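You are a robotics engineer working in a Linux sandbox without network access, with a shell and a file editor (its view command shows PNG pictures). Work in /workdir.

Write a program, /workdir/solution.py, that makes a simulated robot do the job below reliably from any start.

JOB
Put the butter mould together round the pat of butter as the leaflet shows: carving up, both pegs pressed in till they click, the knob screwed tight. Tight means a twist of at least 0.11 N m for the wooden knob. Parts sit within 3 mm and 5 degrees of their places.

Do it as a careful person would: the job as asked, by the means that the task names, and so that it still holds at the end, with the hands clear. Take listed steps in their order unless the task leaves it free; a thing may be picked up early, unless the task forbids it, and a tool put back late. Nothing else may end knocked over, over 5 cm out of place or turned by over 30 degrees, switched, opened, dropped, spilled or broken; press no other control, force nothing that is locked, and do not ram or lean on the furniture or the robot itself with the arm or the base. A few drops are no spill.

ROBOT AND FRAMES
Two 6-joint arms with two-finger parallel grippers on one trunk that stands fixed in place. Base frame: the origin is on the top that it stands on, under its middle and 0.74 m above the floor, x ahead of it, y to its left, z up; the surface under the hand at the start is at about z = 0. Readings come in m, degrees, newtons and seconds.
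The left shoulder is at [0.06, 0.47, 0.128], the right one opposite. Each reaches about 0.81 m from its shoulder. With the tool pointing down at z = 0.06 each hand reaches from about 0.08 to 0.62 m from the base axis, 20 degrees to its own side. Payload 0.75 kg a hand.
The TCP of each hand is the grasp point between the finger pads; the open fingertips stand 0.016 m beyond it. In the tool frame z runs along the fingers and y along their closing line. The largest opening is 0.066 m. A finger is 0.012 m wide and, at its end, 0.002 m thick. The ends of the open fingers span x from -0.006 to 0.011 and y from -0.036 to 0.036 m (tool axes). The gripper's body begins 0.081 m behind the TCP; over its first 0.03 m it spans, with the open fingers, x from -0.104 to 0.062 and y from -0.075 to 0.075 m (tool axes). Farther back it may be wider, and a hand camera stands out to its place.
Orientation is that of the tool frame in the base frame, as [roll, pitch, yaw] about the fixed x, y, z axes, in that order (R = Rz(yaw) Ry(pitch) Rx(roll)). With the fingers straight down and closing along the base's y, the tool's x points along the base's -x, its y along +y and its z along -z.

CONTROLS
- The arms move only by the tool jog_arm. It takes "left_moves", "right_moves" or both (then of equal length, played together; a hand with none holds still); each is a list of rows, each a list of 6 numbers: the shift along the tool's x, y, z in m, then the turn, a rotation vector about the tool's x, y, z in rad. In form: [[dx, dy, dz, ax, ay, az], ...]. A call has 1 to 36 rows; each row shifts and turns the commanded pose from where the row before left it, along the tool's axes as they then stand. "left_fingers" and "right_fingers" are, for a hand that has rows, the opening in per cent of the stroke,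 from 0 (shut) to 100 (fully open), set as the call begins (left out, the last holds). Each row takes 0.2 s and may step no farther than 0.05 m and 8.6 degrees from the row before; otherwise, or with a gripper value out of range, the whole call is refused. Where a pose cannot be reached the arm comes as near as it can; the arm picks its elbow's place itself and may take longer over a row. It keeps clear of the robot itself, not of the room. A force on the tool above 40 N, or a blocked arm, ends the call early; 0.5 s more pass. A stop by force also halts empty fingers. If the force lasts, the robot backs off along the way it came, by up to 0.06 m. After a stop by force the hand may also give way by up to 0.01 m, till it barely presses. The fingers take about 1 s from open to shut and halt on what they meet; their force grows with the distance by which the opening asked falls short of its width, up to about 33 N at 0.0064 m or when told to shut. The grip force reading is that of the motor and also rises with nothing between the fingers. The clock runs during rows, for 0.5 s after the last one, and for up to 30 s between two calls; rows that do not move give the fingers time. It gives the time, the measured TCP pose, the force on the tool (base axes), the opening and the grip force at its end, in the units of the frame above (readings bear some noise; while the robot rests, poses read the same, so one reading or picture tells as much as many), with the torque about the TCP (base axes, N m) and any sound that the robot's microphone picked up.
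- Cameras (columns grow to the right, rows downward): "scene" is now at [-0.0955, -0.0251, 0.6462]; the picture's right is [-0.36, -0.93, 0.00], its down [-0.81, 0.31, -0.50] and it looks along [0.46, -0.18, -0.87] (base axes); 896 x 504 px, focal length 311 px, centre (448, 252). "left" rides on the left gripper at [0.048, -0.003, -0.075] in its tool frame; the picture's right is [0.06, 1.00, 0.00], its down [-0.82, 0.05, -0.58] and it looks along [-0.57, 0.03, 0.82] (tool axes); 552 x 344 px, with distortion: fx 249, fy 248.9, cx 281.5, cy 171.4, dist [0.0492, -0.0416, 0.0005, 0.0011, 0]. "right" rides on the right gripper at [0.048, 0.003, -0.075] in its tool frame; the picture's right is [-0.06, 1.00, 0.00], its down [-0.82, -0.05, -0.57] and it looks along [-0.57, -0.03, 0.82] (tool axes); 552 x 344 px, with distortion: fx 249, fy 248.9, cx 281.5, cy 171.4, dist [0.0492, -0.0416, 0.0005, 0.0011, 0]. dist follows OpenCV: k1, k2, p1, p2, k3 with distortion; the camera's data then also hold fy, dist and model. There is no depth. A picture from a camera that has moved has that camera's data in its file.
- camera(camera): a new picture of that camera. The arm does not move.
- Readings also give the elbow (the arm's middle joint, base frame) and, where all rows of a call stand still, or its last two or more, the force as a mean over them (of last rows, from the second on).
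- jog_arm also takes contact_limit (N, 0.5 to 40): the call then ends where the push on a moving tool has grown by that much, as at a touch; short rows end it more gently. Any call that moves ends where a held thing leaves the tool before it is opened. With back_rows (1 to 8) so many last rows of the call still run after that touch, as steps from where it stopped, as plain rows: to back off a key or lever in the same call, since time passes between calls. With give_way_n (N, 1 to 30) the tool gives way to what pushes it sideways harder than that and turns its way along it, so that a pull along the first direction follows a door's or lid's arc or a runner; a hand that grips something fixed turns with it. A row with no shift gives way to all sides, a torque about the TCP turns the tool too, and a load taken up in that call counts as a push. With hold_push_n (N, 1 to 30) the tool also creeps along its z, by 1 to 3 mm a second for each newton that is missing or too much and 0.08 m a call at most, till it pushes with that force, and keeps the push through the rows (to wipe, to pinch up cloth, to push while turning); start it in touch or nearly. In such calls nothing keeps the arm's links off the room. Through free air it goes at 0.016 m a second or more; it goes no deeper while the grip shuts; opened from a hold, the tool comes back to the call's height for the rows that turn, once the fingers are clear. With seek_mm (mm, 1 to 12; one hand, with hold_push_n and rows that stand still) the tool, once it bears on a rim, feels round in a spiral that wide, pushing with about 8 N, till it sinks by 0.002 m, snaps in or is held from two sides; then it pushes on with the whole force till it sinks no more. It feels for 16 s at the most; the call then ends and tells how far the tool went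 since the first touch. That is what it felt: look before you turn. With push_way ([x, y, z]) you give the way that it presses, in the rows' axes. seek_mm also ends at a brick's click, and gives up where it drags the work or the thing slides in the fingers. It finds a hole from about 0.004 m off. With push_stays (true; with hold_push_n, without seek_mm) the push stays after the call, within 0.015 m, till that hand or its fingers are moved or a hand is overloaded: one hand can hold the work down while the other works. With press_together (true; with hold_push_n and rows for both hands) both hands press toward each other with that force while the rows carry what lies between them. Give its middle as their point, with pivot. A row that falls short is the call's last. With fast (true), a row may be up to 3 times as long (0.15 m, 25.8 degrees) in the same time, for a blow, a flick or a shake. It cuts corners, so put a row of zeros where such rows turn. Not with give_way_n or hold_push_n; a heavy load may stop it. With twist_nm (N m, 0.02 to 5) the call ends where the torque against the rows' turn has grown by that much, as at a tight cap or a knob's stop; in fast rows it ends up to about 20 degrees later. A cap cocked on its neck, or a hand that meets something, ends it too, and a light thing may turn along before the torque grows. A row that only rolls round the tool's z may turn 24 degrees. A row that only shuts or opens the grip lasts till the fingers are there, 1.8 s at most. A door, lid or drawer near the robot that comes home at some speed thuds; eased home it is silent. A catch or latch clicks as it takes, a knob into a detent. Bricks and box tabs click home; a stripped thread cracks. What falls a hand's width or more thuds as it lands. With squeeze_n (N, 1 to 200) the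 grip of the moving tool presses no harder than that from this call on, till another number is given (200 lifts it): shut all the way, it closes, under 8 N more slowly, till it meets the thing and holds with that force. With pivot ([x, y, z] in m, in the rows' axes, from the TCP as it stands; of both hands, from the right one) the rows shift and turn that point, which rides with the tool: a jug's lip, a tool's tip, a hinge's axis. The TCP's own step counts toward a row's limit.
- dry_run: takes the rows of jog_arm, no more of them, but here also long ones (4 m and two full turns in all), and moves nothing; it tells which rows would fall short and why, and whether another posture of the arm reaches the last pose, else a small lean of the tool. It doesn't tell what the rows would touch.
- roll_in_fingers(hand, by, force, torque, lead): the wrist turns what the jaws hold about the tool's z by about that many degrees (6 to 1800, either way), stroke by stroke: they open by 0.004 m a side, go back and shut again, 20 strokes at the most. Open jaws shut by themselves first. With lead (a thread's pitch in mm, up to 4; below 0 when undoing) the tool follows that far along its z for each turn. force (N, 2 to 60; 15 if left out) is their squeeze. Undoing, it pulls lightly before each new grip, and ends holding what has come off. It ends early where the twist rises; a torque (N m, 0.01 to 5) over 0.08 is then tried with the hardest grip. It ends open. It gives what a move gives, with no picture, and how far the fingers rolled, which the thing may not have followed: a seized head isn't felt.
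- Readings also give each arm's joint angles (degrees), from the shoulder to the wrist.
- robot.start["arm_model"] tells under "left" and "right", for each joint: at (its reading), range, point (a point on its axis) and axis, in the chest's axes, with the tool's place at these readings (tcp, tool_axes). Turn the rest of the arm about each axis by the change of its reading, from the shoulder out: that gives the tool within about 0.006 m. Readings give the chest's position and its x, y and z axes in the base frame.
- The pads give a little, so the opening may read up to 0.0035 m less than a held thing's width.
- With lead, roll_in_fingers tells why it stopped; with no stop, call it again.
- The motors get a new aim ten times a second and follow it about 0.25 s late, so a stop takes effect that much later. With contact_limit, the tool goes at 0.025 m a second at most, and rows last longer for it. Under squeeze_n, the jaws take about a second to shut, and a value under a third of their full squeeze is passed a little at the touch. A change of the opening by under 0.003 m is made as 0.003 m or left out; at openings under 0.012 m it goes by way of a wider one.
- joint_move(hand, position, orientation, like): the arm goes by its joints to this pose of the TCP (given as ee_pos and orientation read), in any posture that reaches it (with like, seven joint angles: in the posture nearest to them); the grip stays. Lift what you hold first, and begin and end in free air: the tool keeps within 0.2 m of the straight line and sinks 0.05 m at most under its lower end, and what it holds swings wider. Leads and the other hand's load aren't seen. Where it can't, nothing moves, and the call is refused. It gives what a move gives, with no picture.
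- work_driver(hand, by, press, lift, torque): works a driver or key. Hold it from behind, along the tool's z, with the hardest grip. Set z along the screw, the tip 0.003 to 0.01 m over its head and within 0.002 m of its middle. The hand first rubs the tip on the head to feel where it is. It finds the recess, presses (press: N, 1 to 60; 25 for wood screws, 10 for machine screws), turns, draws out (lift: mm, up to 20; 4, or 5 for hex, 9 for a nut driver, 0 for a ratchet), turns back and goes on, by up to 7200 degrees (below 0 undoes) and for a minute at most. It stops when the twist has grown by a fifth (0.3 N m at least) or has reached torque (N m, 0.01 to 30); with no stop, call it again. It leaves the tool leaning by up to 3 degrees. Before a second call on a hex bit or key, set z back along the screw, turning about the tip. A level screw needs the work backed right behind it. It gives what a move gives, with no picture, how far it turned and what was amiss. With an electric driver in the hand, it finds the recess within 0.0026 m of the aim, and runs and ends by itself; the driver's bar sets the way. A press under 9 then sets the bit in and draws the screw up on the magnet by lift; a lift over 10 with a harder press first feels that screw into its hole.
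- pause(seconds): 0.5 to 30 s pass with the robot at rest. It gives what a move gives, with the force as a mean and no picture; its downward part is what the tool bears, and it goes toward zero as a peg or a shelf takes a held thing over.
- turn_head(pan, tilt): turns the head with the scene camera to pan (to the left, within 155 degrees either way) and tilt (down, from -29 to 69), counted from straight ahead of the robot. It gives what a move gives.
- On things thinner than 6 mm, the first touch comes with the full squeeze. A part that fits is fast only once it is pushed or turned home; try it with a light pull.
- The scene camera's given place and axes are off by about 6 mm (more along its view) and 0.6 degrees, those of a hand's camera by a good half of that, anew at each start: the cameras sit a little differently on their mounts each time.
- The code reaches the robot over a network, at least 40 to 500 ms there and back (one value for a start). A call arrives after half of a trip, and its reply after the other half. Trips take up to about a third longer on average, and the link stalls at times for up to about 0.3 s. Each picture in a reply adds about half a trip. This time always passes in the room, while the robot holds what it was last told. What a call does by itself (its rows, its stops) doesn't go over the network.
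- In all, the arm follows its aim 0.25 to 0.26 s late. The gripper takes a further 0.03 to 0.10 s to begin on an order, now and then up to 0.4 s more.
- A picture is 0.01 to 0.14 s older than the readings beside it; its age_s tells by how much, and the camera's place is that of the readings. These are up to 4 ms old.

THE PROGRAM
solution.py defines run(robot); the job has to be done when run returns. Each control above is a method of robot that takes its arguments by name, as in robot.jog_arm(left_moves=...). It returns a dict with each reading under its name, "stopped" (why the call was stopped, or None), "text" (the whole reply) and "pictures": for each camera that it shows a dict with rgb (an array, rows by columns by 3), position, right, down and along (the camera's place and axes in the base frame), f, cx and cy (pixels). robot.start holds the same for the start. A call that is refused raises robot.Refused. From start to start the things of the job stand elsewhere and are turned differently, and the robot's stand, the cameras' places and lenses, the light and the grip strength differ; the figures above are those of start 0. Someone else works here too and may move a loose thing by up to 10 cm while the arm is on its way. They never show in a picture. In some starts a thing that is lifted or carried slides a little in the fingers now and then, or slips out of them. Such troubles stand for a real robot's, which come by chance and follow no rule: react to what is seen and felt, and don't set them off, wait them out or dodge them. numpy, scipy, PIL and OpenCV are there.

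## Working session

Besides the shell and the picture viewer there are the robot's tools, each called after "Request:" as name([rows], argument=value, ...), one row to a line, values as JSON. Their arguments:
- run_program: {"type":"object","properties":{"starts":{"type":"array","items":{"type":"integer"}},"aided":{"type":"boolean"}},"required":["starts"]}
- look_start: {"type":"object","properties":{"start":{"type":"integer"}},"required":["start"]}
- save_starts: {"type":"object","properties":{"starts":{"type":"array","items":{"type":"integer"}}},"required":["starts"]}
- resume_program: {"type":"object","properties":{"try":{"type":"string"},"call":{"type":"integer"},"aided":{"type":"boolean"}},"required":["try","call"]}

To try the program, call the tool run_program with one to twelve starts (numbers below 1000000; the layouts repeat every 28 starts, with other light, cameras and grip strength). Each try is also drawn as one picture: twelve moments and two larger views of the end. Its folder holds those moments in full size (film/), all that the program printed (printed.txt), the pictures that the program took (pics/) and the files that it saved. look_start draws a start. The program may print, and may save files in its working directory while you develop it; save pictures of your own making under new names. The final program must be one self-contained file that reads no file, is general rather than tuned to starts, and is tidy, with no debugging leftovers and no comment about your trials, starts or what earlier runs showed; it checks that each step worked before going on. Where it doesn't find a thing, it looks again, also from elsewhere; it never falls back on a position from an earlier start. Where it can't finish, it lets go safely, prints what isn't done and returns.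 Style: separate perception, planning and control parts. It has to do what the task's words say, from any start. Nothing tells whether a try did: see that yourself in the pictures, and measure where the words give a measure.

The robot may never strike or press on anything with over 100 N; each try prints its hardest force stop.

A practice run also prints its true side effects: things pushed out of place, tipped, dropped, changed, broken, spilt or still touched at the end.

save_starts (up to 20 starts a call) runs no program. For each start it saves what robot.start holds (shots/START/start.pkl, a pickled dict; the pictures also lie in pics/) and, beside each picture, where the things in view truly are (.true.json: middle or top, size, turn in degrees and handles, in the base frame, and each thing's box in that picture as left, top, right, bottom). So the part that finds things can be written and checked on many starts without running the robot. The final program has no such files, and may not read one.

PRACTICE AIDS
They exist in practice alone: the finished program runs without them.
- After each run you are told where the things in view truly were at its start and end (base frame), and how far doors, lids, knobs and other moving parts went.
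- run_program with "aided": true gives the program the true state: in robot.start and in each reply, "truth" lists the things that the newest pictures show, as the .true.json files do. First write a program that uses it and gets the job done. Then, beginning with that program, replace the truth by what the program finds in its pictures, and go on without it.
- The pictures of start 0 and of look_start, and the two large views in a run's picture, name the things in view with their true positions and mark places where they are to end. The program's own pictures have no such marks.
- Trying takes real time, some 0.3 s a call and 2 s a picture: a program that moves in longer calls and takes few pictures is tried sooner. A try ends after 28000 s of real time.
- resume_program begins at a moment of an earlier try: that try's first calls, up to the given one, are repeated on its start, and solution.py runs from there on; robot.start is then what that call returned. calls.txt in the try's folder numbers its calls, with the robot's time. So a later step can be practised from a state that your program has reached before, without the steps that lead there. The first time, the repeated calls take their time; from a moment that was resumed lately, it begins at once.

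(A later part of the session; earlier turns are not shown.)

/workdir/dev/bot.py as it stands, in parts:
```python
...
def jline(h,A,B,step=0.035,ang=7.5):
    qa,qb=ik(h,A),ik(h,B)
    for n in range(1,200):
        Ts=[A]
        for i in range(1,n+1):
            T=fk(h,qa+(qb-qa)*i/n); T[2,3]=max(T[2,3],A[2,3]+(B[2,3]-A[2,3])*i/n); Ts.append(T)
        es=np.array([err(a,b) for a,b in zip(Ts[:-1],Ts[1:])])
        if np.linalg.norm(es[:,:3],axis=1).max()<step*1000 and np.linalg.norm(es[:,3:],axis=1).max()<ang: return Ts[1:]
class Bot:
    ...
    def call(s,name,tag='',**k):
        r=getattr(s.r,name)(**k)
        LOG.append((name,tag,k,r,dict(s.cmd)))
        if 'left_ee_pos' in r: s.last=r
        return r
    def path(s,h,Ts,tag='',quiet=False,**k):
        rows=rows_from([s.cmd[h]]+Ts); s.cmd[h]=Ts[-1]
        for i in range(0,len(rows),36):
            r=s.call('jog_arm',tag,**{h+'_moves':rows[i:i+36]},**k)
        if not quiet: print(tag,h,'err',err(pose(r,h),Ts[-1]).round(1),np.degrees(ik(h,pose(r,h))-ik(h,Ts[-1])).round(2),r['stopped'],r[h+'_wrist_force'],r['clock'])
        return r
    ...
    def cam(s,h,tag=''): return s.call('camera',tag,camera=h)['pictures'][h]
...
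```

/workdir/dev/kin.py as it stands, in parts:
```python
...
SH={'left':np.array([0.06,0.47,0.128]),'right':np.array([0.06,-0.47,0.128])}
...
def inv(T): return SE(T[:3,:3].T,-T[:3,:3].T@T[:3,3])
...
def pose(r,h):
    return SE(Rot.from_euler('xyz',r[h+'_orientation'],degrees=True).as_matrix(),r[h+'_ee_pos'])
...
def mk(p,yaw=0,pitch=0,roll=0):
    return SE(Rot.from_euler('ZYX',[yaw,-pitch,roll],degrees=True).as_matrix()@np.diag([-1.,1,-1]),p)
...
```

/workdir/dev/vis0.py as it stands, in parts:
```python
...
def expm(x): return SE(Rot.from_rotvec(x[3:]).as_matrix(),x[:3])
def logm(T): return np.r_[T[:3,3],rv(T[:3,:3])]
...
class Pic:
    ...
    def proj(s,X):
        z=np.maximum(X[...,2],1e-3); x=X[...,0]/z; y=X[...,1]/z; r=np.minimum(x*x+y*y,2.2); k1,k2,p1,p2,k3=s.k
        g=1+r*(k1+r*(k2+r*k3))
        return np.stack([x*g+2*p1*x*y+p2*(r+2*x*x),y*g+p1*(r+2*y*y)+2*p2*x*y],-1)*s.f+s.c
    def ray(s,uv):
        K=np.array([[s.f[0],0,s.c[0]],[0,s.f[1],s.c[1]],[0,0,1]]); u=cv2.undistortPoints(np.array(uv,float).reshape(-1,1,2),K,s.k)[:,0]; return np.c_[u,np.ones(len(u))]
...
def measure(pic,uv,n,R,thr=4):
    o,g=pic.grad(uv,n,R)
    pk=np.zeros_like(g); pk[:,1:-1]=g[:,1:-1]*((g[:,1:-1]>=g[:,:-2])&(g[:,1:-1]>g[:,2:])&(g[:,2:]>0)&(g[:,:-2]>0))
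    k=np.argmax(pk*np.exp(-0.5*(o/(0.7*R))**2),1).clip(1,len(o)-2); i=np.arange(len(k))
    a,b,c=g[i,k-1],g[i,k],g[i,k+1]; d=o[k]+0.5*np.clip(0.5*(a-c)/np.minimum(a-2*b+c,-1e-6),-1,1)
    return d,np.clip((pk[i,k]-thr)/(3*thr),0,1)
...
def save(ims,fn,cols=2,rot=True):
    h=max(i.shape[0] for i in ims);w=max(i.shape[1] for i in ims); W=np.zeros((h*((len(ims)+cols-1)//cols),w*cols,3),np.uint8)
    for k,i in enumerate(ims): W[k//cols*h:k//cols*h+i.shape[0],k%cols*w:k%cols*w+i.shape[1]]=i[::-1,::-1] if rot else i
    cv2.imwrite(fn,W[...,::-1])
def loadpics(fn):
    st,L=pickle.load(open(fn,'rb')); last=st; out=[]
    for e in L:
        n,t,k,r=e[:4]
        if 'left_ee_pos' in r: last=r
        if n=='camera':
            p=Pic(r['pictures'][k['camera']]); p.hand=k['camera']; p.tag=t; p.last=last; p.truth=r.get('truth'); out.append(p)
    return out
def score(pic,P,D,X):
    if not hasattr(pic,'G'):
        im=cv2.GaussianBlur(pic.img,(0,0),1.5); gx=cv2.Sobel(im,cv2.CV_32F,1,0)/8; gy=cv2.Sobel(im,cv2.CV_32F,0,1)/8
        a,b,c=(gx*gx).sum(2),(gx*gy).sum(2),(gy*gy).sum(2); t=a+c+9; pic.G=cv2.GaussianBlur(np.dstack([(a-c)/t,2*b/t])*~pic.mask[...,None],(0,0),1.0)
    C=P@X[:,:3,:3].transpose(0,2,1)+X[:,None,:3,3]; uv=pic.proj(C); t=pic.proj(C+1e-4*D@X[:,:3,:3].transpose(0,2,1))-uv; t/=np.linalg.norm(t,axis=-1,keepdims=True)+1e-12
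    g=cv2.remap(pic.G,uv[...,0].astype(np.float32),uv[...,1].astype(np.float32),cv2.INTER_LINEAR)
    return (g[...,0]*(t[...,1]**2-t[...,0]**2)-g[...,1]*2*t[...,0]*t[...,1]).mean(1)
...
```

```bash
cd /workdir; cat solution.py dev/head.py dev/t4.py dev/mont.py; ls shots/0 shots/0/pics; cat shots/0/pics/000_scene.true.json | head -c 3000; nproc; python -c "import sys,numpy,scipy,cv2;print(sys.version,numpy.__version__,scipy.__version__,cv2.__version__)"; which gcc cc; python -c "import numba"
```

```text
import sys; sys.path.insert(0,'/workdir/dev')
from bot import *
def run(robot):
    b=Bot(robot); h='right'; rng=np.random.default_rng(0)
    M=expm=SE(Rot.from_rotvec([-0.4695,-0.4968,1.5731]).as_matrix(),[0.048,0.0031,-0.0744])
    def rd(): return campose(b.cam(h))@inv(M)
    try:
        b.via('left',mk([0.3,0.35,0.22]),0.2)
        T0=mk([0.265,-0.01,0.13],80); b.via(h,T0,0.2)
        for mode in ('above','dither','above2','none'):
            E=[]
            for i in range(8):
                T=T0.copy(); T[:3,3]+=rng.uniform(-.0015,.0015,3); q=ik(h,T)
                if mode=='above': P=[SE(p=[0,0,z])@T for z in (.012,.012,.008,.004,.002,0)]
                if mode=='above2':
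                    d=np.radians([.6,-1.6,-1.2,1,1,1]); P=[fk(h,q+d*s) for s in (1,1,.7,.4,.2,0)]
                if mode=='dither':
                    d=np.radians([.5,1.4,-1.2,.8,.8,.8]); P=[fk(h,q+d*s) for s in (1,-.85,.7,-.6,.5,-.4,.3,-.2,.1,0)]
                if mode=='none': P=[T]
                b.path(h,P,quiet=True); E.append(err(rd(),T))
            print(mode,np.mean(E,0).round(2),np.std(E,0).round(2)); print(np.array(E)[:,:3].T.round(1))
        for ax,st in ((2,-.0004),(0,.0004)):
            E=[]
            for i in range(24):
                T=b.cmd[h].copy(); T[ax,3]+=st; b.path(h,[T],quiet=True); E.append(err(rd(),T))
            print(ax); print(np.array(E)[:,:3].T.round(1))
    finally:
        b.save()
import numpy as np, pickle, os, sys, time
from scipy.spatial.transform import Rotation as Rot
np.set_printoptions(precision=4, suppress=True, linewidth=170)
def pose(r,h):
    T=np.eye(4); T[:3,:3]=Rot.from_euler('xyz',r[h+'_orientation'],degrees=True).as_matrix(); T[:3,3]=r[h+'_ee_pos']; return T
def mk(p,yaw=0,pitch=0,roll=0):
    T=np.eye(4); T[:3,:3]=Rot.from_euler('ZYX',[yaw,-pitch,roll],degrees=True).as_matrix()@np.diag([-1.,1,-1]); T[:3,3]=p; return T
def rows_between(A,B,step=0.04,ang=7.5):
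    rv=Rot.from_matrix(A[:3,:3].T@B[:3,:3]).as_rotvec(); d=B[:3,3]-A[:3,3]
    n=int(max(1,np.ceil(np.linalg.norm(d)/step),np.ceil(np.degrees(np.linalg.norm(rv))/ang)))
    out=[]
    for i in range(n):
        R=A[:3,:3]@Rot.from_rotvec(rv*i/n).as_matrix()
        out.append([float(x) for x in list(R.T@d/n)+list(rv/n)])
    return out
LOG=[]
class Bot:
    def __init__(s,robot): s.r=robot; s.last=robot.start
    def call(s,name,tag='',**k):
        r=getattr(s.r,name)(**k)
        LOG.append((name,tag,k,r))
        if 'left_ee_pos' in r: s.last=r
        return r
    def go(s,h,T,tag='',**k):
        rows=rows_between(pose(s.last,h),T)
        r=s.call('jog_arm',tag,**{h+'_moves':rows},**k)
        P=pose(r,h)
        print(tag,h,'err',(P[:3,3]-T[:3,3])*1000,np.degrees(Rot.from_matrix(P[:3,:3]@T[:3,:3].T).as_rotvec()),r['stopped'],r[h+'_wrist_force'],list(r.get('pictures',{})), r['clock'])
        return r
    def save(s):
        pickle.dump((s.r.start,LOG),open('log.pkl','wb'))
from vis0 import *
import sys
pics=loadpics('../runs/005_start0/log.pkl'); masks(pics); T0=pickle.load(open('T0.pkl','rb'))
if len(sys.argv)>2:
    for p in pics: p.img=cv2.GaussianBlur((255*(p.rgb/255.)**float(sys.argv[2])).astype(np.float32),(0,0),0.6)
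def mirror(bs): return [b for a in bs for b in (a,box(-a[0,0],-a[1,0],a[0,1],a[1,1],a[0,2],a[1,2]))]
def side(q):
    s=Shape([box(-.09,.09,-q['t'],q['t'],-q['h'],0)],mirror([box(q['g0'],q['g1'],q['t']-q['gd'],1,-1,1),box(q['n0'],q['n1'],-1,1,-q['nd'],1)]))
    rack=Shape([box(-q['rx'],q['rx'],-q['ry'],q['ry'],-.076,-q['h']-.0001)])
    return [(s,SE(p=[0,-q['sep'],0])),(s,SE(p=[0,q['sep'],0])),(rack,np.eye(4))]
def end(q):
    s=Shape([box(-q['t'],q['t'],-q['w'],q['w'],-.062,0)])
    rack=Shape([box(-q['rx'],q['rx'],-q['ry'],q['ry'],-.062,-q['rz'])])
    return [(s,SE(p=[-.024,0,0])),(s,SE(p=[.024,0,0])),(rack,np.eye(4))]
def yoke(q):
    return [(Shape([box(-q['t'],q['t'],-.053,.053,-q['h'],0)],[box(-1,1,-q['i'],q['i'],-1,-q['b'])],[(0,0,0,q['r'])]),np.eye(4))]
def pegs(q):
    s=Shape(circles=[(0,0,0,q['r0'])],lathes=[[((q['r0'],0),(q['r1'],-q['z1']),2),((q['r1'],-q['z1']),(q['r1'],-q['z2']),5),((q['r1'],-q['z2']),(q['r3'],-q['z3']),2),((q['rs'],-.03),(q['rs'],-.06),15)]],solids=[box(-.006,.006,-.006,.006,-.02,-.0002),box(-.003,.003,-.003,.003,-.09,-.02)])
    rack=Shape([box(-q['rx'],q['rx'],-q['ry'],q['ry'],-.0965,-q['rz'])],circles=[(x,0,-q['rz'],q['hr']) for x in (-.028,.028)])
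    return [(s,SE(p=[-.028,0,0])),(s,SE(p=[.028,0,0])),(rack,np.eye(4))]
def block(q): return [(Shape([box(-q['a'],q['a'],-.0295,.0295,-q['h'],0)],circles=[(0,0,0,q['r'])]),np.eye(4))]
def plate(q): return [(Shape([box(-.049,.049,-q['b'],q['b'],-q['h'],0)],circles=[(0,0,q['s'],q['r'])],lathes=[[((q['r'],0),(q['r'],q['s']),4)]]),np.eye(4))]
def base(q):
    return [(Shape([box(-.105,.105,-q['w'],q['w'],-q['h'],0)],[box(-q['a'],q['a'],-q['b'],q['b'],-q['d'],1),box(-q['sl'],q['sl'],q['s0'],q['s1'],-q['sd'],1),box(-q['sl'],q['sl'],-q['s0'],-q['s1'],-q['sd'],1)],[(q['hx'],0,0,q['hr']),(-q['hx'],0,0,q['hr'])]),np.eye(4))]
J={'base':(base,dict(w=.06,h=.0199,a=.05,b=.03,d=.0035,sl=.0305,s0=.0317,s1=.0403,hx=.073,hr=.0042,sd=.011),['d','sd'],SE(Rz(-np.pi/2),[.315,-.06,.032]),range(10)),
'side':(side,dict(t=.006,h=.062,g0=.05,g1=.059,gd=.005,n0=.0645,n1=.0815,nd=.008,rx=.04,ry=.046,sep=.032),[],SE(Rz(-np.pi/2),[.455,-.295,.088]),range(10,21)),
'end':(end,dict(t=.004,w=.0345,rx=.036,ry=.042,rz=.05),[],SE(Rz(-np.pi/2),[.295,-.245,.074]),range(21,25)),
'yoke':(yoke,dict(t=.008,h=.034,i=.0425,b=.014,r=.0047),['h'],SE(Rz(np.radians(172)),[.272,-.431,.046]),range(27,31)),
'pegs':(pegs,dict(r0=.006,r1=.009,z1=.004,z2=.016,r3=.005,z3=.02,rs=.004,rx=.045,ry=.013,rz=.062,hr=.0048),[],SE(Rz(-np.pi/2),[.465,-.06,.1085]),[1,5,6,25,26,39,41]),
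'block':(block,dict(a=.0495,h=.012,r=.005),[],SE(Rz(np.radians(169)),[.235,.264,.024]),range(31,34)),
'plate':(plate,dict(b=.029,h=.012,s=.008,r=.003),[],SE(Rz(-np.pi/2),[.48,.14,.024]),[37,38,39,40,41,36])}
mk_,par,fix,W,ids=J[sys.argv[1]]; ps=[pics[i] for i in ids]
Xs=[search(pics[i],mk_(par),inv(T0[i])@W,rng=2.5,st=.25) for i in ids]
_,Xs=bundle(ps,Xs,mk_,par,[],Rs=(4,3))
par,Xs=bundle(ps,Xs,mk_,par,[k for k in par if k not in fix],Rs=(5,5,4,3,2,2))
ims=[]
for i,p,X in zip(ids,ps,Xs):
    c=p.proj(ap(X,np.array([[0,0,-.025]])))[0].astype(int); x0=np.clip(c[0]-110,0,332); y0=np.clip(c[1]-70,0,204)
    ims.append(draw(p,[(s,X@Y) for s,Y in mk_(par)],2,(x0,y0,x0+220,y0+140)))
    if len(sys.argv)<3: print('   ',i,err(W@inv(X),T0[i]).round(1))
pickle.dump(ims,open(f'ims_{sys.argv[1]}.pkl','wb'))
import sys
from PIL import Image, ImageDraw
# usage: mont.py out cols scale rot files...
out,cols,sc,rot=sys.argv[1],int(sys.argv[2]),float(sys.argv[3]),int(sys.argv[4])
ims=[]
for f in sys.argv[5:]:
    m=Image.open(f).convert('RGB').rotate(rot); m=m.resize((int(m.width*sc),int(m.height*sc)),Image.LANCZOS)
    ImageDraw.Draw(m).text((3,3),f.split('/')[-1],fill=(255,255,0)); ims.append(m)
w=max(m.width for m in ims);h=max(m.height for m in ims)
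W=Image.new('RGB',(w*cols,h*((len(ims)+cols-1)//cols)))
for i,m in enumerate(ims): W.paste(m,((i%cols)*w,(i//cols)*h))
W.save(out)
shots/0:
pics
start.pkl

shots/0/pics:
000_left.json
000_left.png
000_left.true.json
000_right.json
000_right.png
000_right.true.json
000_scene.json
000_scene.png
000_scene.true.json
{"time_s": 0.0, "things": [{"name": "butter mould base", "centre": [0.315, -0.06, 0.022], "size": [0.21, 0.12, 0.02], "yaw": -90.0, "tilt": 0, "foot_top_z": [0.012, 0.032], "box": [344, 206, 446, 277]}, {"name": "carved print block", "centre": [0.235, 0.264, 0.018], "size": [0.099, 0.059, 0.012], "yaw": 169.0, "tilt": 0, "foot_top_z": [0.012, 0.024], "box": [234, 295, 272, 347]}, {"name": "butter pat", "centre": [0.385, 0.116, 0.034], "size": [0.094, 0.054, 0.04], "yaw": 1.0, "tilt": 0, "foot_top_z": [0.014, 0.054], "box": [295, 214, 330, 260]}, {"name": "grooved side board", "centre": [0.423, -0.295, 0.052], "size": [0.18, 0.012, 0.073], "yaw": -90.0, "tilt": 0, "foot_top_z": [0.015, 0.088], "box": [435, 151, 504, 190]}, {"name": "grooved side board", "centre": [0.487, -0.295, 0.052], "size": [0.18, 0.012, 0.073], "yaw": -90.0, "tilt": 0, "foot_top_z": [0.015, 0.088], "box": [426, 135, 493, 173]}, {"name": "end board", "centre": [0.295, -0.221, 0.043], "size": [0.008, 0.069, 0.062], "yaw": -90.0, "tilt": 0, "foot_top_z": [0.012, 0.074], "box": [455, 201, 470, 236]}, {"name": "end board", "centre": [0.295, -0.269, 0.043], "size": [0.008, 0.069, 0.062], "yaw": -90.0, "tilt": 0, "foot_top_z": [0.012, 0.074], "box": [472, 195, 489, 230]}, {"name": "clamp yoke", "centre": [0.19, -0.256, 0.023], "size": [0.016, 0.106, 0.034], "yaw": 128.0, "tilt": 7, "foot_top_z": [0.0, 0.047], "box": [471, 239, 517, 273]}, {"name": "clamp yoke", "centre": [0.272, -0.431, 0.029], "size":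 [0.016, 0.106, 0.034], "yaw": 172.0, "tilt": 0, "foot_top_z": [0.012, 0.046], "box": [520, 196, 566, 216]}, {"name": "press plate", "centre": [0.48, 0.14, 0.022], "size": [0.098, 0.058, 0.02], "yaw": -90.0, "tilt": 0, "foot_top_z": [0.012, 0.032], "box": [276, 197, 321, 229]}, {"name": "locking peg", "centre": [0.465, -0.032, 0.06], "size": [0.018, 0.018, 0.096], "yaw": -90.0, "tilt": 0, "foot_top_z": [0.012, 0.109], "box": [356, 171, 367, 192]}, {"name": "locking peg", "centre": [0.465, -0.088, 0.06], "size": [0.018, 0.018, 0.096], "yaw": -90.0, "tilt": 0, "foot_top_z": [0.012, 0.109], "box": [379, 164, 389, 185]}, {"name": "wooden knob", "centre": [0.401, 0.306, 0.028], "size": [0.032, 0.032, 0.032], "yaw": -9.0, "tilt": 0, "foot_top_z": [0.012, 0.044], "box": [216, 250, 235, 265]}, {"name": "work board", "centre": [0.38, -0.06, 0.024], "size": [0.84, 0.31, 0.047], "yaw": -90.0, "tilt": 0, "foot_top_z": [0.0, 0.047], "box": [205, 140, 567, 343]}, {"name": "butter mould leaflet", "centre": [0.645, 0.21, 0.133], "size": [0.42, 0.193, 0.265], "yaw": -90.0, "tilt": 0, "foot_top_z": [0.0, 0.265], "box": [84, 52, 350, 228]}]}2
3.13.15 (main, Aug  5 2026, 12:25:43) [GCC 15.3.0] 2.3.5 1.16.1 4.12.0which: no gcc in (/usr/local/sbin:/usr/local/bin:/usr/sbin:/usr/bin:/sbin:/bin)
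which: no cc in (/usr/local/sbin:/usr/local/bin:/usr/sbin:/usr/bin:/sbin:/bin)
Traceback (most recent call last):
  File "<string>", line 1, in <module>
    import numba
ModuleNotFoundError: No module named 'numba'
```

View /workdir/start0/pics/000_scene.png

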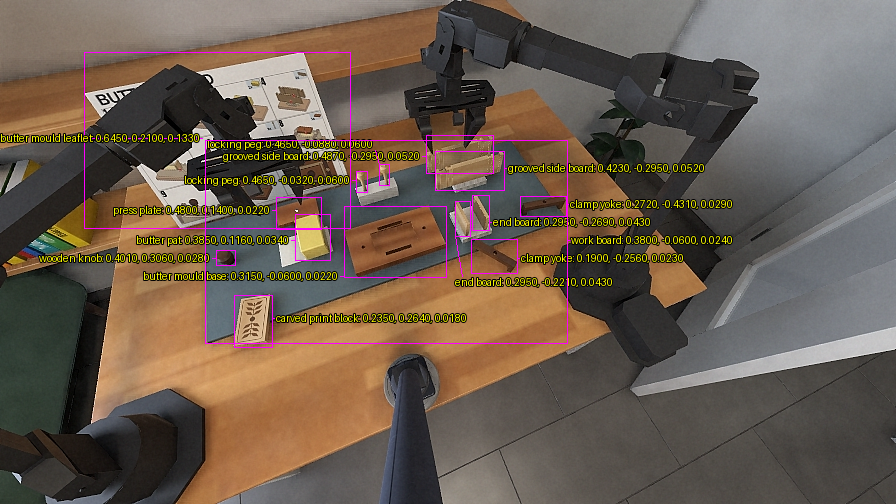

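```bash
cd /workdir/dev; cat > v1.py <<'E'
from vis0 import *
pics=[p for p in loadpics('../runs/006_start1/log.pkl') if p.tag=='fing']
print(len(pics),[ (p.hand,p.last[p.hand+'_opening']) for p in pics])
ims=[]
for i in (0,2):
    im=(255*(pics[i].rgb/255.)**0.55).astype(np.uint8)
    ims.append(cv2.resize(im[100:344,0:552],None,fx=2.4,fy=2.4,interpolation=cv2.INTER_CUBIC))
save(ims,'/tmp/a.png',1,False)
E
python v1.py
```

```text
16 [('right', 0.066), ('right', 0.0499), ('right', 0.0331), ('right', 0.017), ('right', 0.006), ('right', 0.0), ('right', 0.0331), ('right', 0.066), ('left', 0.066), ('left', 0.0499), ('left', 0.0331), ('left', 0.0161), ('left', 0.006), ('left', 0.0), ('left', 0.0331), ('left', 0.066)]
```

View /tmp/a.png

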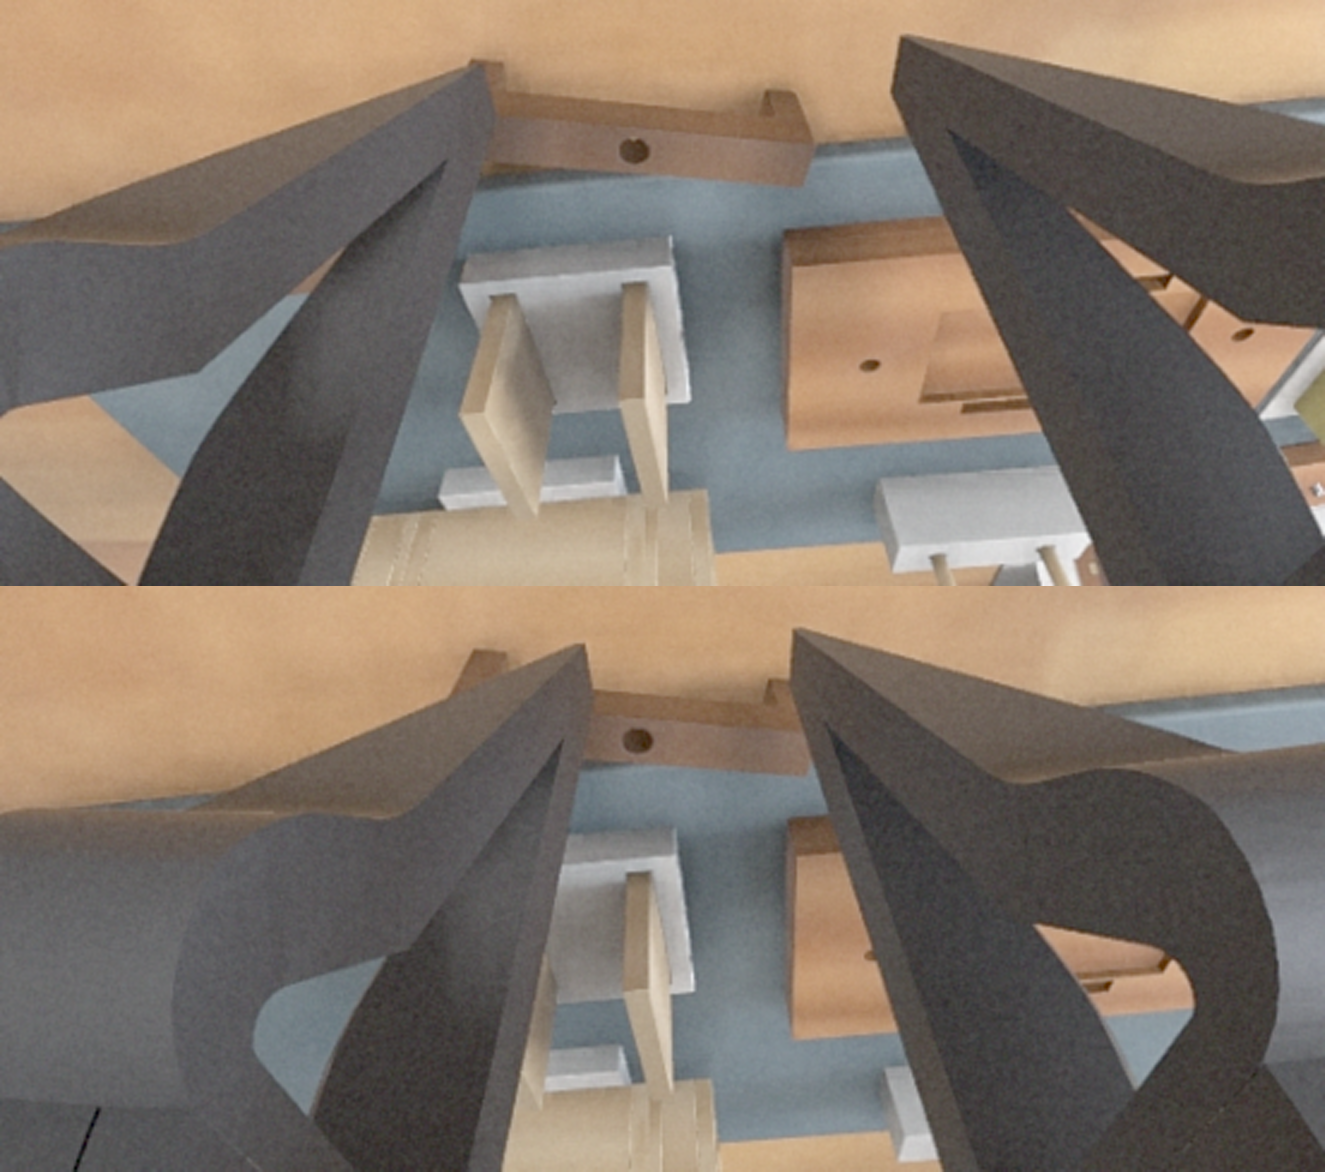

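```bash
cd /workdir/dev; cat > f1.py <<'E'
from vis0 import *
NOM={'left':expm(np.r_[.0478,-.0028,-.0743,-.4901,-.4604,1.4583]),'right':expm(np.r_[.048,.0031,-.0744,-.4695,-.4968,1.5731])}
pics=[p for p in loadpics('../runs/006_start1/log.pkl') if p.tag=='fing']
for p in pics: p.op=p.last[p.hand+'_opening']; p.grp=(1,p.hand)
for s in range(28):
    st=pickle.load(open(f'../shots/{s}/start.pkl','rb'))
    for h in SH:
        p=Pic(st['pictures'][h]); p.hand=h; p.op=st[h+'_opening']; p.grp=(s,h); pics.append(p)
        if s<4: print(s,h,logm(inv(pose(st,h))@p.T))
# triangulate landmarks in right cam
def tri(obs):
    A=[];b=[]
    for uv,sg,op in obs:
        d=NOM['right'][:3,:3]@pics[0].ray([uv])[0]; d/=np.linalg.norm(d); o=NOM['right'][:3,3]-[0,sg*op/2,0]
        M=(np.eye(3)-np.outer(d,d)); S=np.diag([1,sg,1]); A.append(M@S); b.append(M@o)
    return np.linalg.lstsq(np.vstack(A),np.concatenate(b),rcond=None)[0]
print(tri([((200,125),-1,.066),((242,123),-1,.0331),((376,114.5),1,.066),((331,117),1,.0331)]))
print(tri([((206,146),-1,.066),((246,146),-1,.0331),((371,138),1,.066),((329.5,140),1,.0331)]))
def onplane(uv,y):
    d=NOM['right'][:3,:3]@pics[0].ray([uv])[0]; o=NOM['right'][:3,3]; return o+d*(y-o[1])/d[1]
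print(onplane((147,343),-.034),onplane((462,343),.034))
pickle.dump([(p.grp,p.op) for p in pics],open('/tmp/x.pkl','wb'))
E
python f1.py
```

```text
0 left [ 0.0476 -0.0028 -0.0742 -0.4904 -0.4615  1.459 ]
0 right [ 0.0483  0.0038 -0.0747 -0.4693 -0.4967  1.5742]
1 left [ 0.048  -0.0024 -0.0741 -0.4909 -0.4611  1.4588]
1 right [ 0.0482  0.002  -0.0746 -0.4694 -0.4986  1.5744]
2 left [ 0.0483 -0.0027 -0.0746 -0.4908 -0.4606  1.4589]
2 right [ 0.0482  0.0025 -0.0745 -0.4701 -0.497   1.5739]
3 left [ 0.0479 -0.003  -0.0744 -0.492  -0.462   1.4574]
3 right [ 0.047   0.0031 -0.0743 -0.4714 -0.4974  1.5742]
[0.0088 0.0007 0.0158]
[-0.0015  0.0008  0.0167]
[-0.0201 -0.034  -0.0479] [-0.0078  0.034  -0.0541]
```

```bash
cd /workdir/dev; cat >> f1.py <<'E'
G=sorted({p.grp for p in pics}); 
def segs(v,op):
    A,B,C,D=v[0:3],v[3:6],np.r_[v[6:8],-0.04],np.r_[v[8:10],-0.015]
    P=[];
    for sg in (1,-1):
        S=np.array([1,sg,1.]); o=np.array([0,sg*op/2,0])
        for a,b,n in ((A,B,8),(B,C,24),(A,D,20)):
            f=np.linspace(.12 if n==8 else .04,.88 if n==8 else 1,n)[:,None]
            P.append(np.c_[(a+(b-a)*f)*S+o,np.tile((b-a)*S/np.linalg.norm(b-a),(n,1))])
    return np.concatenate(P)
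v=np.array([.0088,.0007,.0158,-.0015,.0008,.0167,-.013,.002,0,0.])
d=tri([((100,159.5),-1,.066),((242-100*.92,123+34.5*1.1),-1,.0331)]); 
# D initial: ray through (88,192) at opening 33
dd=NOM['right'][:3,:3]@pics[0].ray([(130,173)])[0]; o=NOM['right'][:3,3]; D=o+dd*(-0.015-o[2])/dd[2]; v[8]=D[0]; v[9]=-D[1]-.01655; print(v)
M={g:np.zeros(6) for g in G}
def mount(g,x): return NOM[g[1]]@expm(x)
use=[p for p in pics if p.op>0.012]
def project(p,v,x):
    S=segs(v,p.op); X=inv(mount(p.grp,x)); uv=p.proj(ap(X,S[:,:3])); t=p.proj(ap(X,S[:,:3]+1e-4*S[:,3:]))-uv; t/=np.linalg.norm(t,axis=1)[:,None]
    return uv,np.c_[-t[:,1],t[:,0]]
for p in use: p.img=cv2.GaussianBlur((255*(p.rgb/255.)**1.0).astype(np.float32),(0,0),0.6)
for g in G:
    p=[q for q in use if q.grp==g][0]; S=segs(v,p.op); r=np.arange(-.007,.0071,.0007)
    c=np.array([[a,b,z,0,0,0] for a in r for b in r for z in r[::2]])
    sc=score(p,S[:,:3],S[:,3:],np.array([inv(mount(g,x)) for x in c])); M[g]=c[np.argmax(sc)]
for R in (8,6,4,3,2,2,2):
    if R==3:
        for p in use: p.img=p.lin
    obs=[]
    for p in use:
        uv,n=project(p,v,M[p.grp]); d,w=measure(p,uv,n,R,2); obs.append((p,uv+n*d[:,None],n,w*p.ok(uv)))
    for it in range(3):
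        N=10+6*len(G); H=np.zeros((N,N)); b=np.zeros(N); rs=[]
        for p,tgt,n,w in obs:
            f=lambda v,x:w*((project(p,v,x)[0]-tgt)*n).sum(1); x=M[p.grp]; r=f(v,x); k=10+6*G.index(p.grp)
            J=np.array([(f(v+e*1e-6,x)-r)/1e-6 for e in np.eye(10)]+[(f(v,x+e*1e-6)-r)/1e-6 for e in np.eye(6)]).T
            W=1/(1+(r/(R/6))**2)/0.5**2; ix=np.r_[0:10,k:k+6]; H[np.ix_(ix,ix)]+=J.T@(J*W[:,None]); b[ix]+=J.T@(W*r); rs.append(r[w>.5])
        pr=np.tile(1/np.repeat([.002,.0035],3)**2,len(G)); H[10:,10:]+=np.diag(pr); b[10:]+=pr*np.concatenate([M[g] for g in G]); H[:10,:10]+=np.eye(10)*1e4
        x=-np.linalg.solve(H,b); v=v+x[:10]
        for i,g in enumerate(G): M[g]=M[g]+x[10+6*i:16+6*i]
    print(R,(v*1000).round(2),np.median(np.abs(np.concatenate(rs))))
C=np.linalg.inv(H); print(np.sqrt(np.diag(C))[:10]*1000)
for h in SH:
    X=np.array([M[g] for g in G if g[1]==h])*np.repeat([1000,57.3],3); print(h,X.mean(0),X.std(0)); print(X[:8].round(2))
print(np.sqrt(np.diag(C))[10:34]*np.tile(np.repeat([1000,57.3],3),4))
print([round(float(np.median(np.abs(r))),2) for r in rs])
pickle.dump((v,M),open('fing.pkl','wb'))
E
python f1.py | tail -42
```

```text
0 left [ 0.0476 -0.0028 -0.0742 -0.4904 -0.4615  1.459 ]
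0 right [ 0.0483  0.0038 -0.0747 -0.4693 -0.4967  1.5742]
1 left [ 0.048  -0.0024 -0.0741 -0.4909 -0.4611  1.4588]
1 right [ 0.0482  0.002  -0.0746 -0.4694 -0.4986  1.5744]
2 left [ 0.0483 -0.0027 -0.0746 -0.4908 -0.4606  1.4589]
2 right [ 0.0482  0.0025 -0.0745 -0.4701 -0.497   1.5739]
3 left [ 0.0479 -0.003  -0.0744 -0.492  -0.462   1.4574]
3 right [ 0.047   0.0031 -0.0743 -0.4714 -0.4974  1.5742]
[0.0088 0.0007 0.0158]
[-0.0015  0.0008  0.0167]
[-0.0201 -0.034  -0.0479] [-0.0078  0.034  -0.0541]
[ 0.0088  0.0007  0.0158 -0.0015  0.0008  0.0167 -0.013   0.002   0.0084  0.0266]
8 [  9.01   0.36  17.6   -0.41  -0.35  15.91 -19.33   4.62  16.26  14.11] 0.11676068084653535
6 [  9.07   0.27  17.17  -0.65  -0.24  15.84 -21.34   5.6   15.23  15.43] 0.09035496680266064
4 [  9.08   0.27  17.06  -0.67  -0.23  15.76 -21.36   5.62  15.18  15.42] 0.08281503671699361
3 [  9.16   0.2   17.12  -0.81  -0.27  15.94 -21.37   5.54  15.19  15.55] 0.0835592737021317
2 [  9.14   0.22  17.17  -0.82  -0.26  15.97 -21.35   5.53  15.18  15.58] 0.07765732985146817
2 [  9.14   0.22  17.18  -0.82  -0.25  15.99 -21.35   5.53  15.18  15.58] 0.07572904404365893
2 [  9.13   0.23  17.19  -0.82  -0.25  15.99 -21.35   5.53  15.18  15.58] 0.07656268806875707
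[0.2796 0.06   0.3162 0.2772 0.0394 0.2918 0.2949 0.0481 0.2791 0.2357]
left [-0.1347  0.0571 -0.1101 -0.0266  0.1431  0.0247] [1.951  1.7263 3.8966 0.1631 0.1065 0.2149]
[[-0.78  3.01 -1.95  0.21  0.16  0.2 ]
 [-0.95 -4.12  2.58 -0.38  0.24 -0.28]
 [ 2.42  0.73 -6.1  -0.02  0.21 -0.07]
 [ 1.95  1.66  3.77 -0.02  0.09 -0.31]
 [-1.35 -1.53 -2.36  0.22  0.25  0.  ]
 [-0.3  -2.27 -6.69 -0.14  0.1   0.31]
 [-1.4  -0.48  4.06 -0.1  -0.03  0.31]
 [ 1.12 -1.65 -1.13  0.01  0.06  0.22]]
right [ 0.1387 -0.0711  0.1015  0.0167 -0.1645  0.183 ] [2.1246 1.6434 3.3087 0.1573 0.1571 0.2   ]
[[ 0.09  0.44 -6.11 -0.1  -0.18 -0.15]
 [-2.46 -0.42  1.68  0.14 -0.2   0.53]
 [-4.58  2.07 -0.92  0.05 -0.22  0.34]
 [-1.24  0.52  3.94 -0.04 -0.65  0.32]
 [ 1.81 -1.28  1.69  0.05 -0.04  0.59]
 [-1.1   2.99 -2.94  0.15 -0.14  0.31]
 [-0.03 -1.68 -1.81  0.04 -0.16  0.36]
 [ 0.8   1.3  -0.7   0.09 -0.13  0.14]]
[0.1822 0.3146 0.2836 0.1066 0.101  0.0385 0.1971 0.3192 0.2856 0.1079 0.1049 0.039  0.0726 0.2813 0.2714 0.0636 0.0426 0.0188 0.0731 0.2794 0.2723 0.0592 0.0437 0.0179]
[0.08, 0.12, 0.11, 0.2, 0.1, 0.09, 0.08, 0.15, 0.08, 0.11, 0.09, 0.09, 0.08, 0.06, 0.09, 0.07, 0.07, 0.07, 0.07, 0.1, 0.11, 0.08, 0.06, 0.06, 0.08, 0.07, 0.06, 0.06, 0.07, 0.06, 0.08, 0.08, 0.06, 0.08, 0.11, 0.06, 0.06, 0.09, 0.07, 0.07, 0.08, 0.05, 0.11, 0.05, 0.06, 0.08, 0.07, 0.07, 0.07, 0.07, 0.07, 0.08, 0.06, 0.07, 0.09, 0.06, 0.07, 0.09, 0.06, 0.08, 0.07, 0.07, 0.08, 0.1, 0.08, 0.06, 0.08, 0.08]
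```

```bash
cd /workdir
cat > solution.py <<'E'
import sys; sys.path.insert(0,'/workdir/dev')
from bot import *
def run(robot):
    b=Bot(robot)
    try:
        for h,s in (('left',1),('right',-1)):
            b.path(h,jline(h,b.cmd[h],mk([0.30,0.47*s,0.27],0))+[mk([0.30,0.47*s,0.27],0)],quiet=True)
        r=b.call('turn_head',pan=0,tilt=58)
        b.cam('scene')
    finally:
        b.save()
E
```

```text
(no output)
```

Request:
run_program(starts=[28], aided=true)

```text
start 28: the program ran to its end; ended at 9 s after 4 calls; force stops 0; side effects: none; picture: runs/009_start28/film.png
truly, at the start (base frame, m): butter mould base middle [0.315, -0.06, 0.022], turned -90.0 degrees; carved print block middle [0.235, 0.264, 0.018], turned 169.0 degrees; butter pat middle [0.385, 0.116, 0.034], turned 1.0 degrees; grooved side board middle [0.423, -0.295, 0.052], turned -90.0 degrees; grooved side board middle [0.487, -0.295, 0.052], turned -90.0 degrees; end board middle [0.295, -0.221, 0.043], turned -90.0 degrees; end board middle [0.295, -0.269, 0.043], turned -90.0 degrees; clamp yoke middle [0.19, -0.256, 0.023], turned 128.0 degrees; clamp yoke middle [0.272, -0.431, 0.029], turned 172.0 degrees; press plate middle [0.48, 0.14, 0.022], turned -90.0 degrees; locking peg middle [0.465, -0.032, 0.06], turned -90.0 degrees; locking peg middle [0.465, -0.088, 0.06], turned -90.0 degrees; wooden knob middle [0.401, 0.306, 0.028], turned -9.0 degrees; work board middle [0.38, -0.06, 0.024], turned -90.0 degrees; butter mould leaflet middle [0.645, 0.21, 0.133], turned -90.0 degrees
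truly, at the end (base frame, m): butter mould base middle [0.315, -0.06, 0.022], turned -90.0 degrees; carved print block middle [0.235, 0.264, 0.018], turned 169.0 degrees; butter pat middle [0.385, 0.116, 0.034], turned 1.0 degrees; grooved side board middle [0.423, -0.295, 0.052], turned -90.0 degrees; grooved side board middle [0.487, -0.295, 0.052], turned -90.0 degrees; end board middle [0.295, -0.221, 0.043], turned -90.0 degrees; end board middle [0.295, -0.269, 0.043], turned -90.0 degrees; clamp yoke middle [0.19, -0.256, 0.023], turned 128.0 degrees; clamp yoke middle [0.272, -0.431, 0.029], turned 172.0 degrees; press plate middle [0.48, 0.14, 0.022], turned -90.0 degrees; locking peg middle [0.465, -0.032, 0.06], turned -90.0 degrees; locking peg middle [0.465, -0.088, 0.06], turned -90.0 degrees; wooden knob middle [0.401, 0.306, 0.028], turned -9.0 degrees
```

```bash
cd /workdir; ls runs/009_start28 runs/009_start28/pics; cat runs/009_start28/calls.txt | cut -c1-200
```

```text
runs/009_start28:
calls.txt
film
film.png
log.pkl
pics
printed.txt
solution.py

runs/009_start28/pics:
000_left.json
000_left.png
000_right.json
000_right.png
000_scene.json
000_scene.png
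005_scene.json
005_scene.png
1 3.5 s jog_arm
2 6.7 s jog_arm
3 8.3 s turn_head
4 8.7 s camera
```

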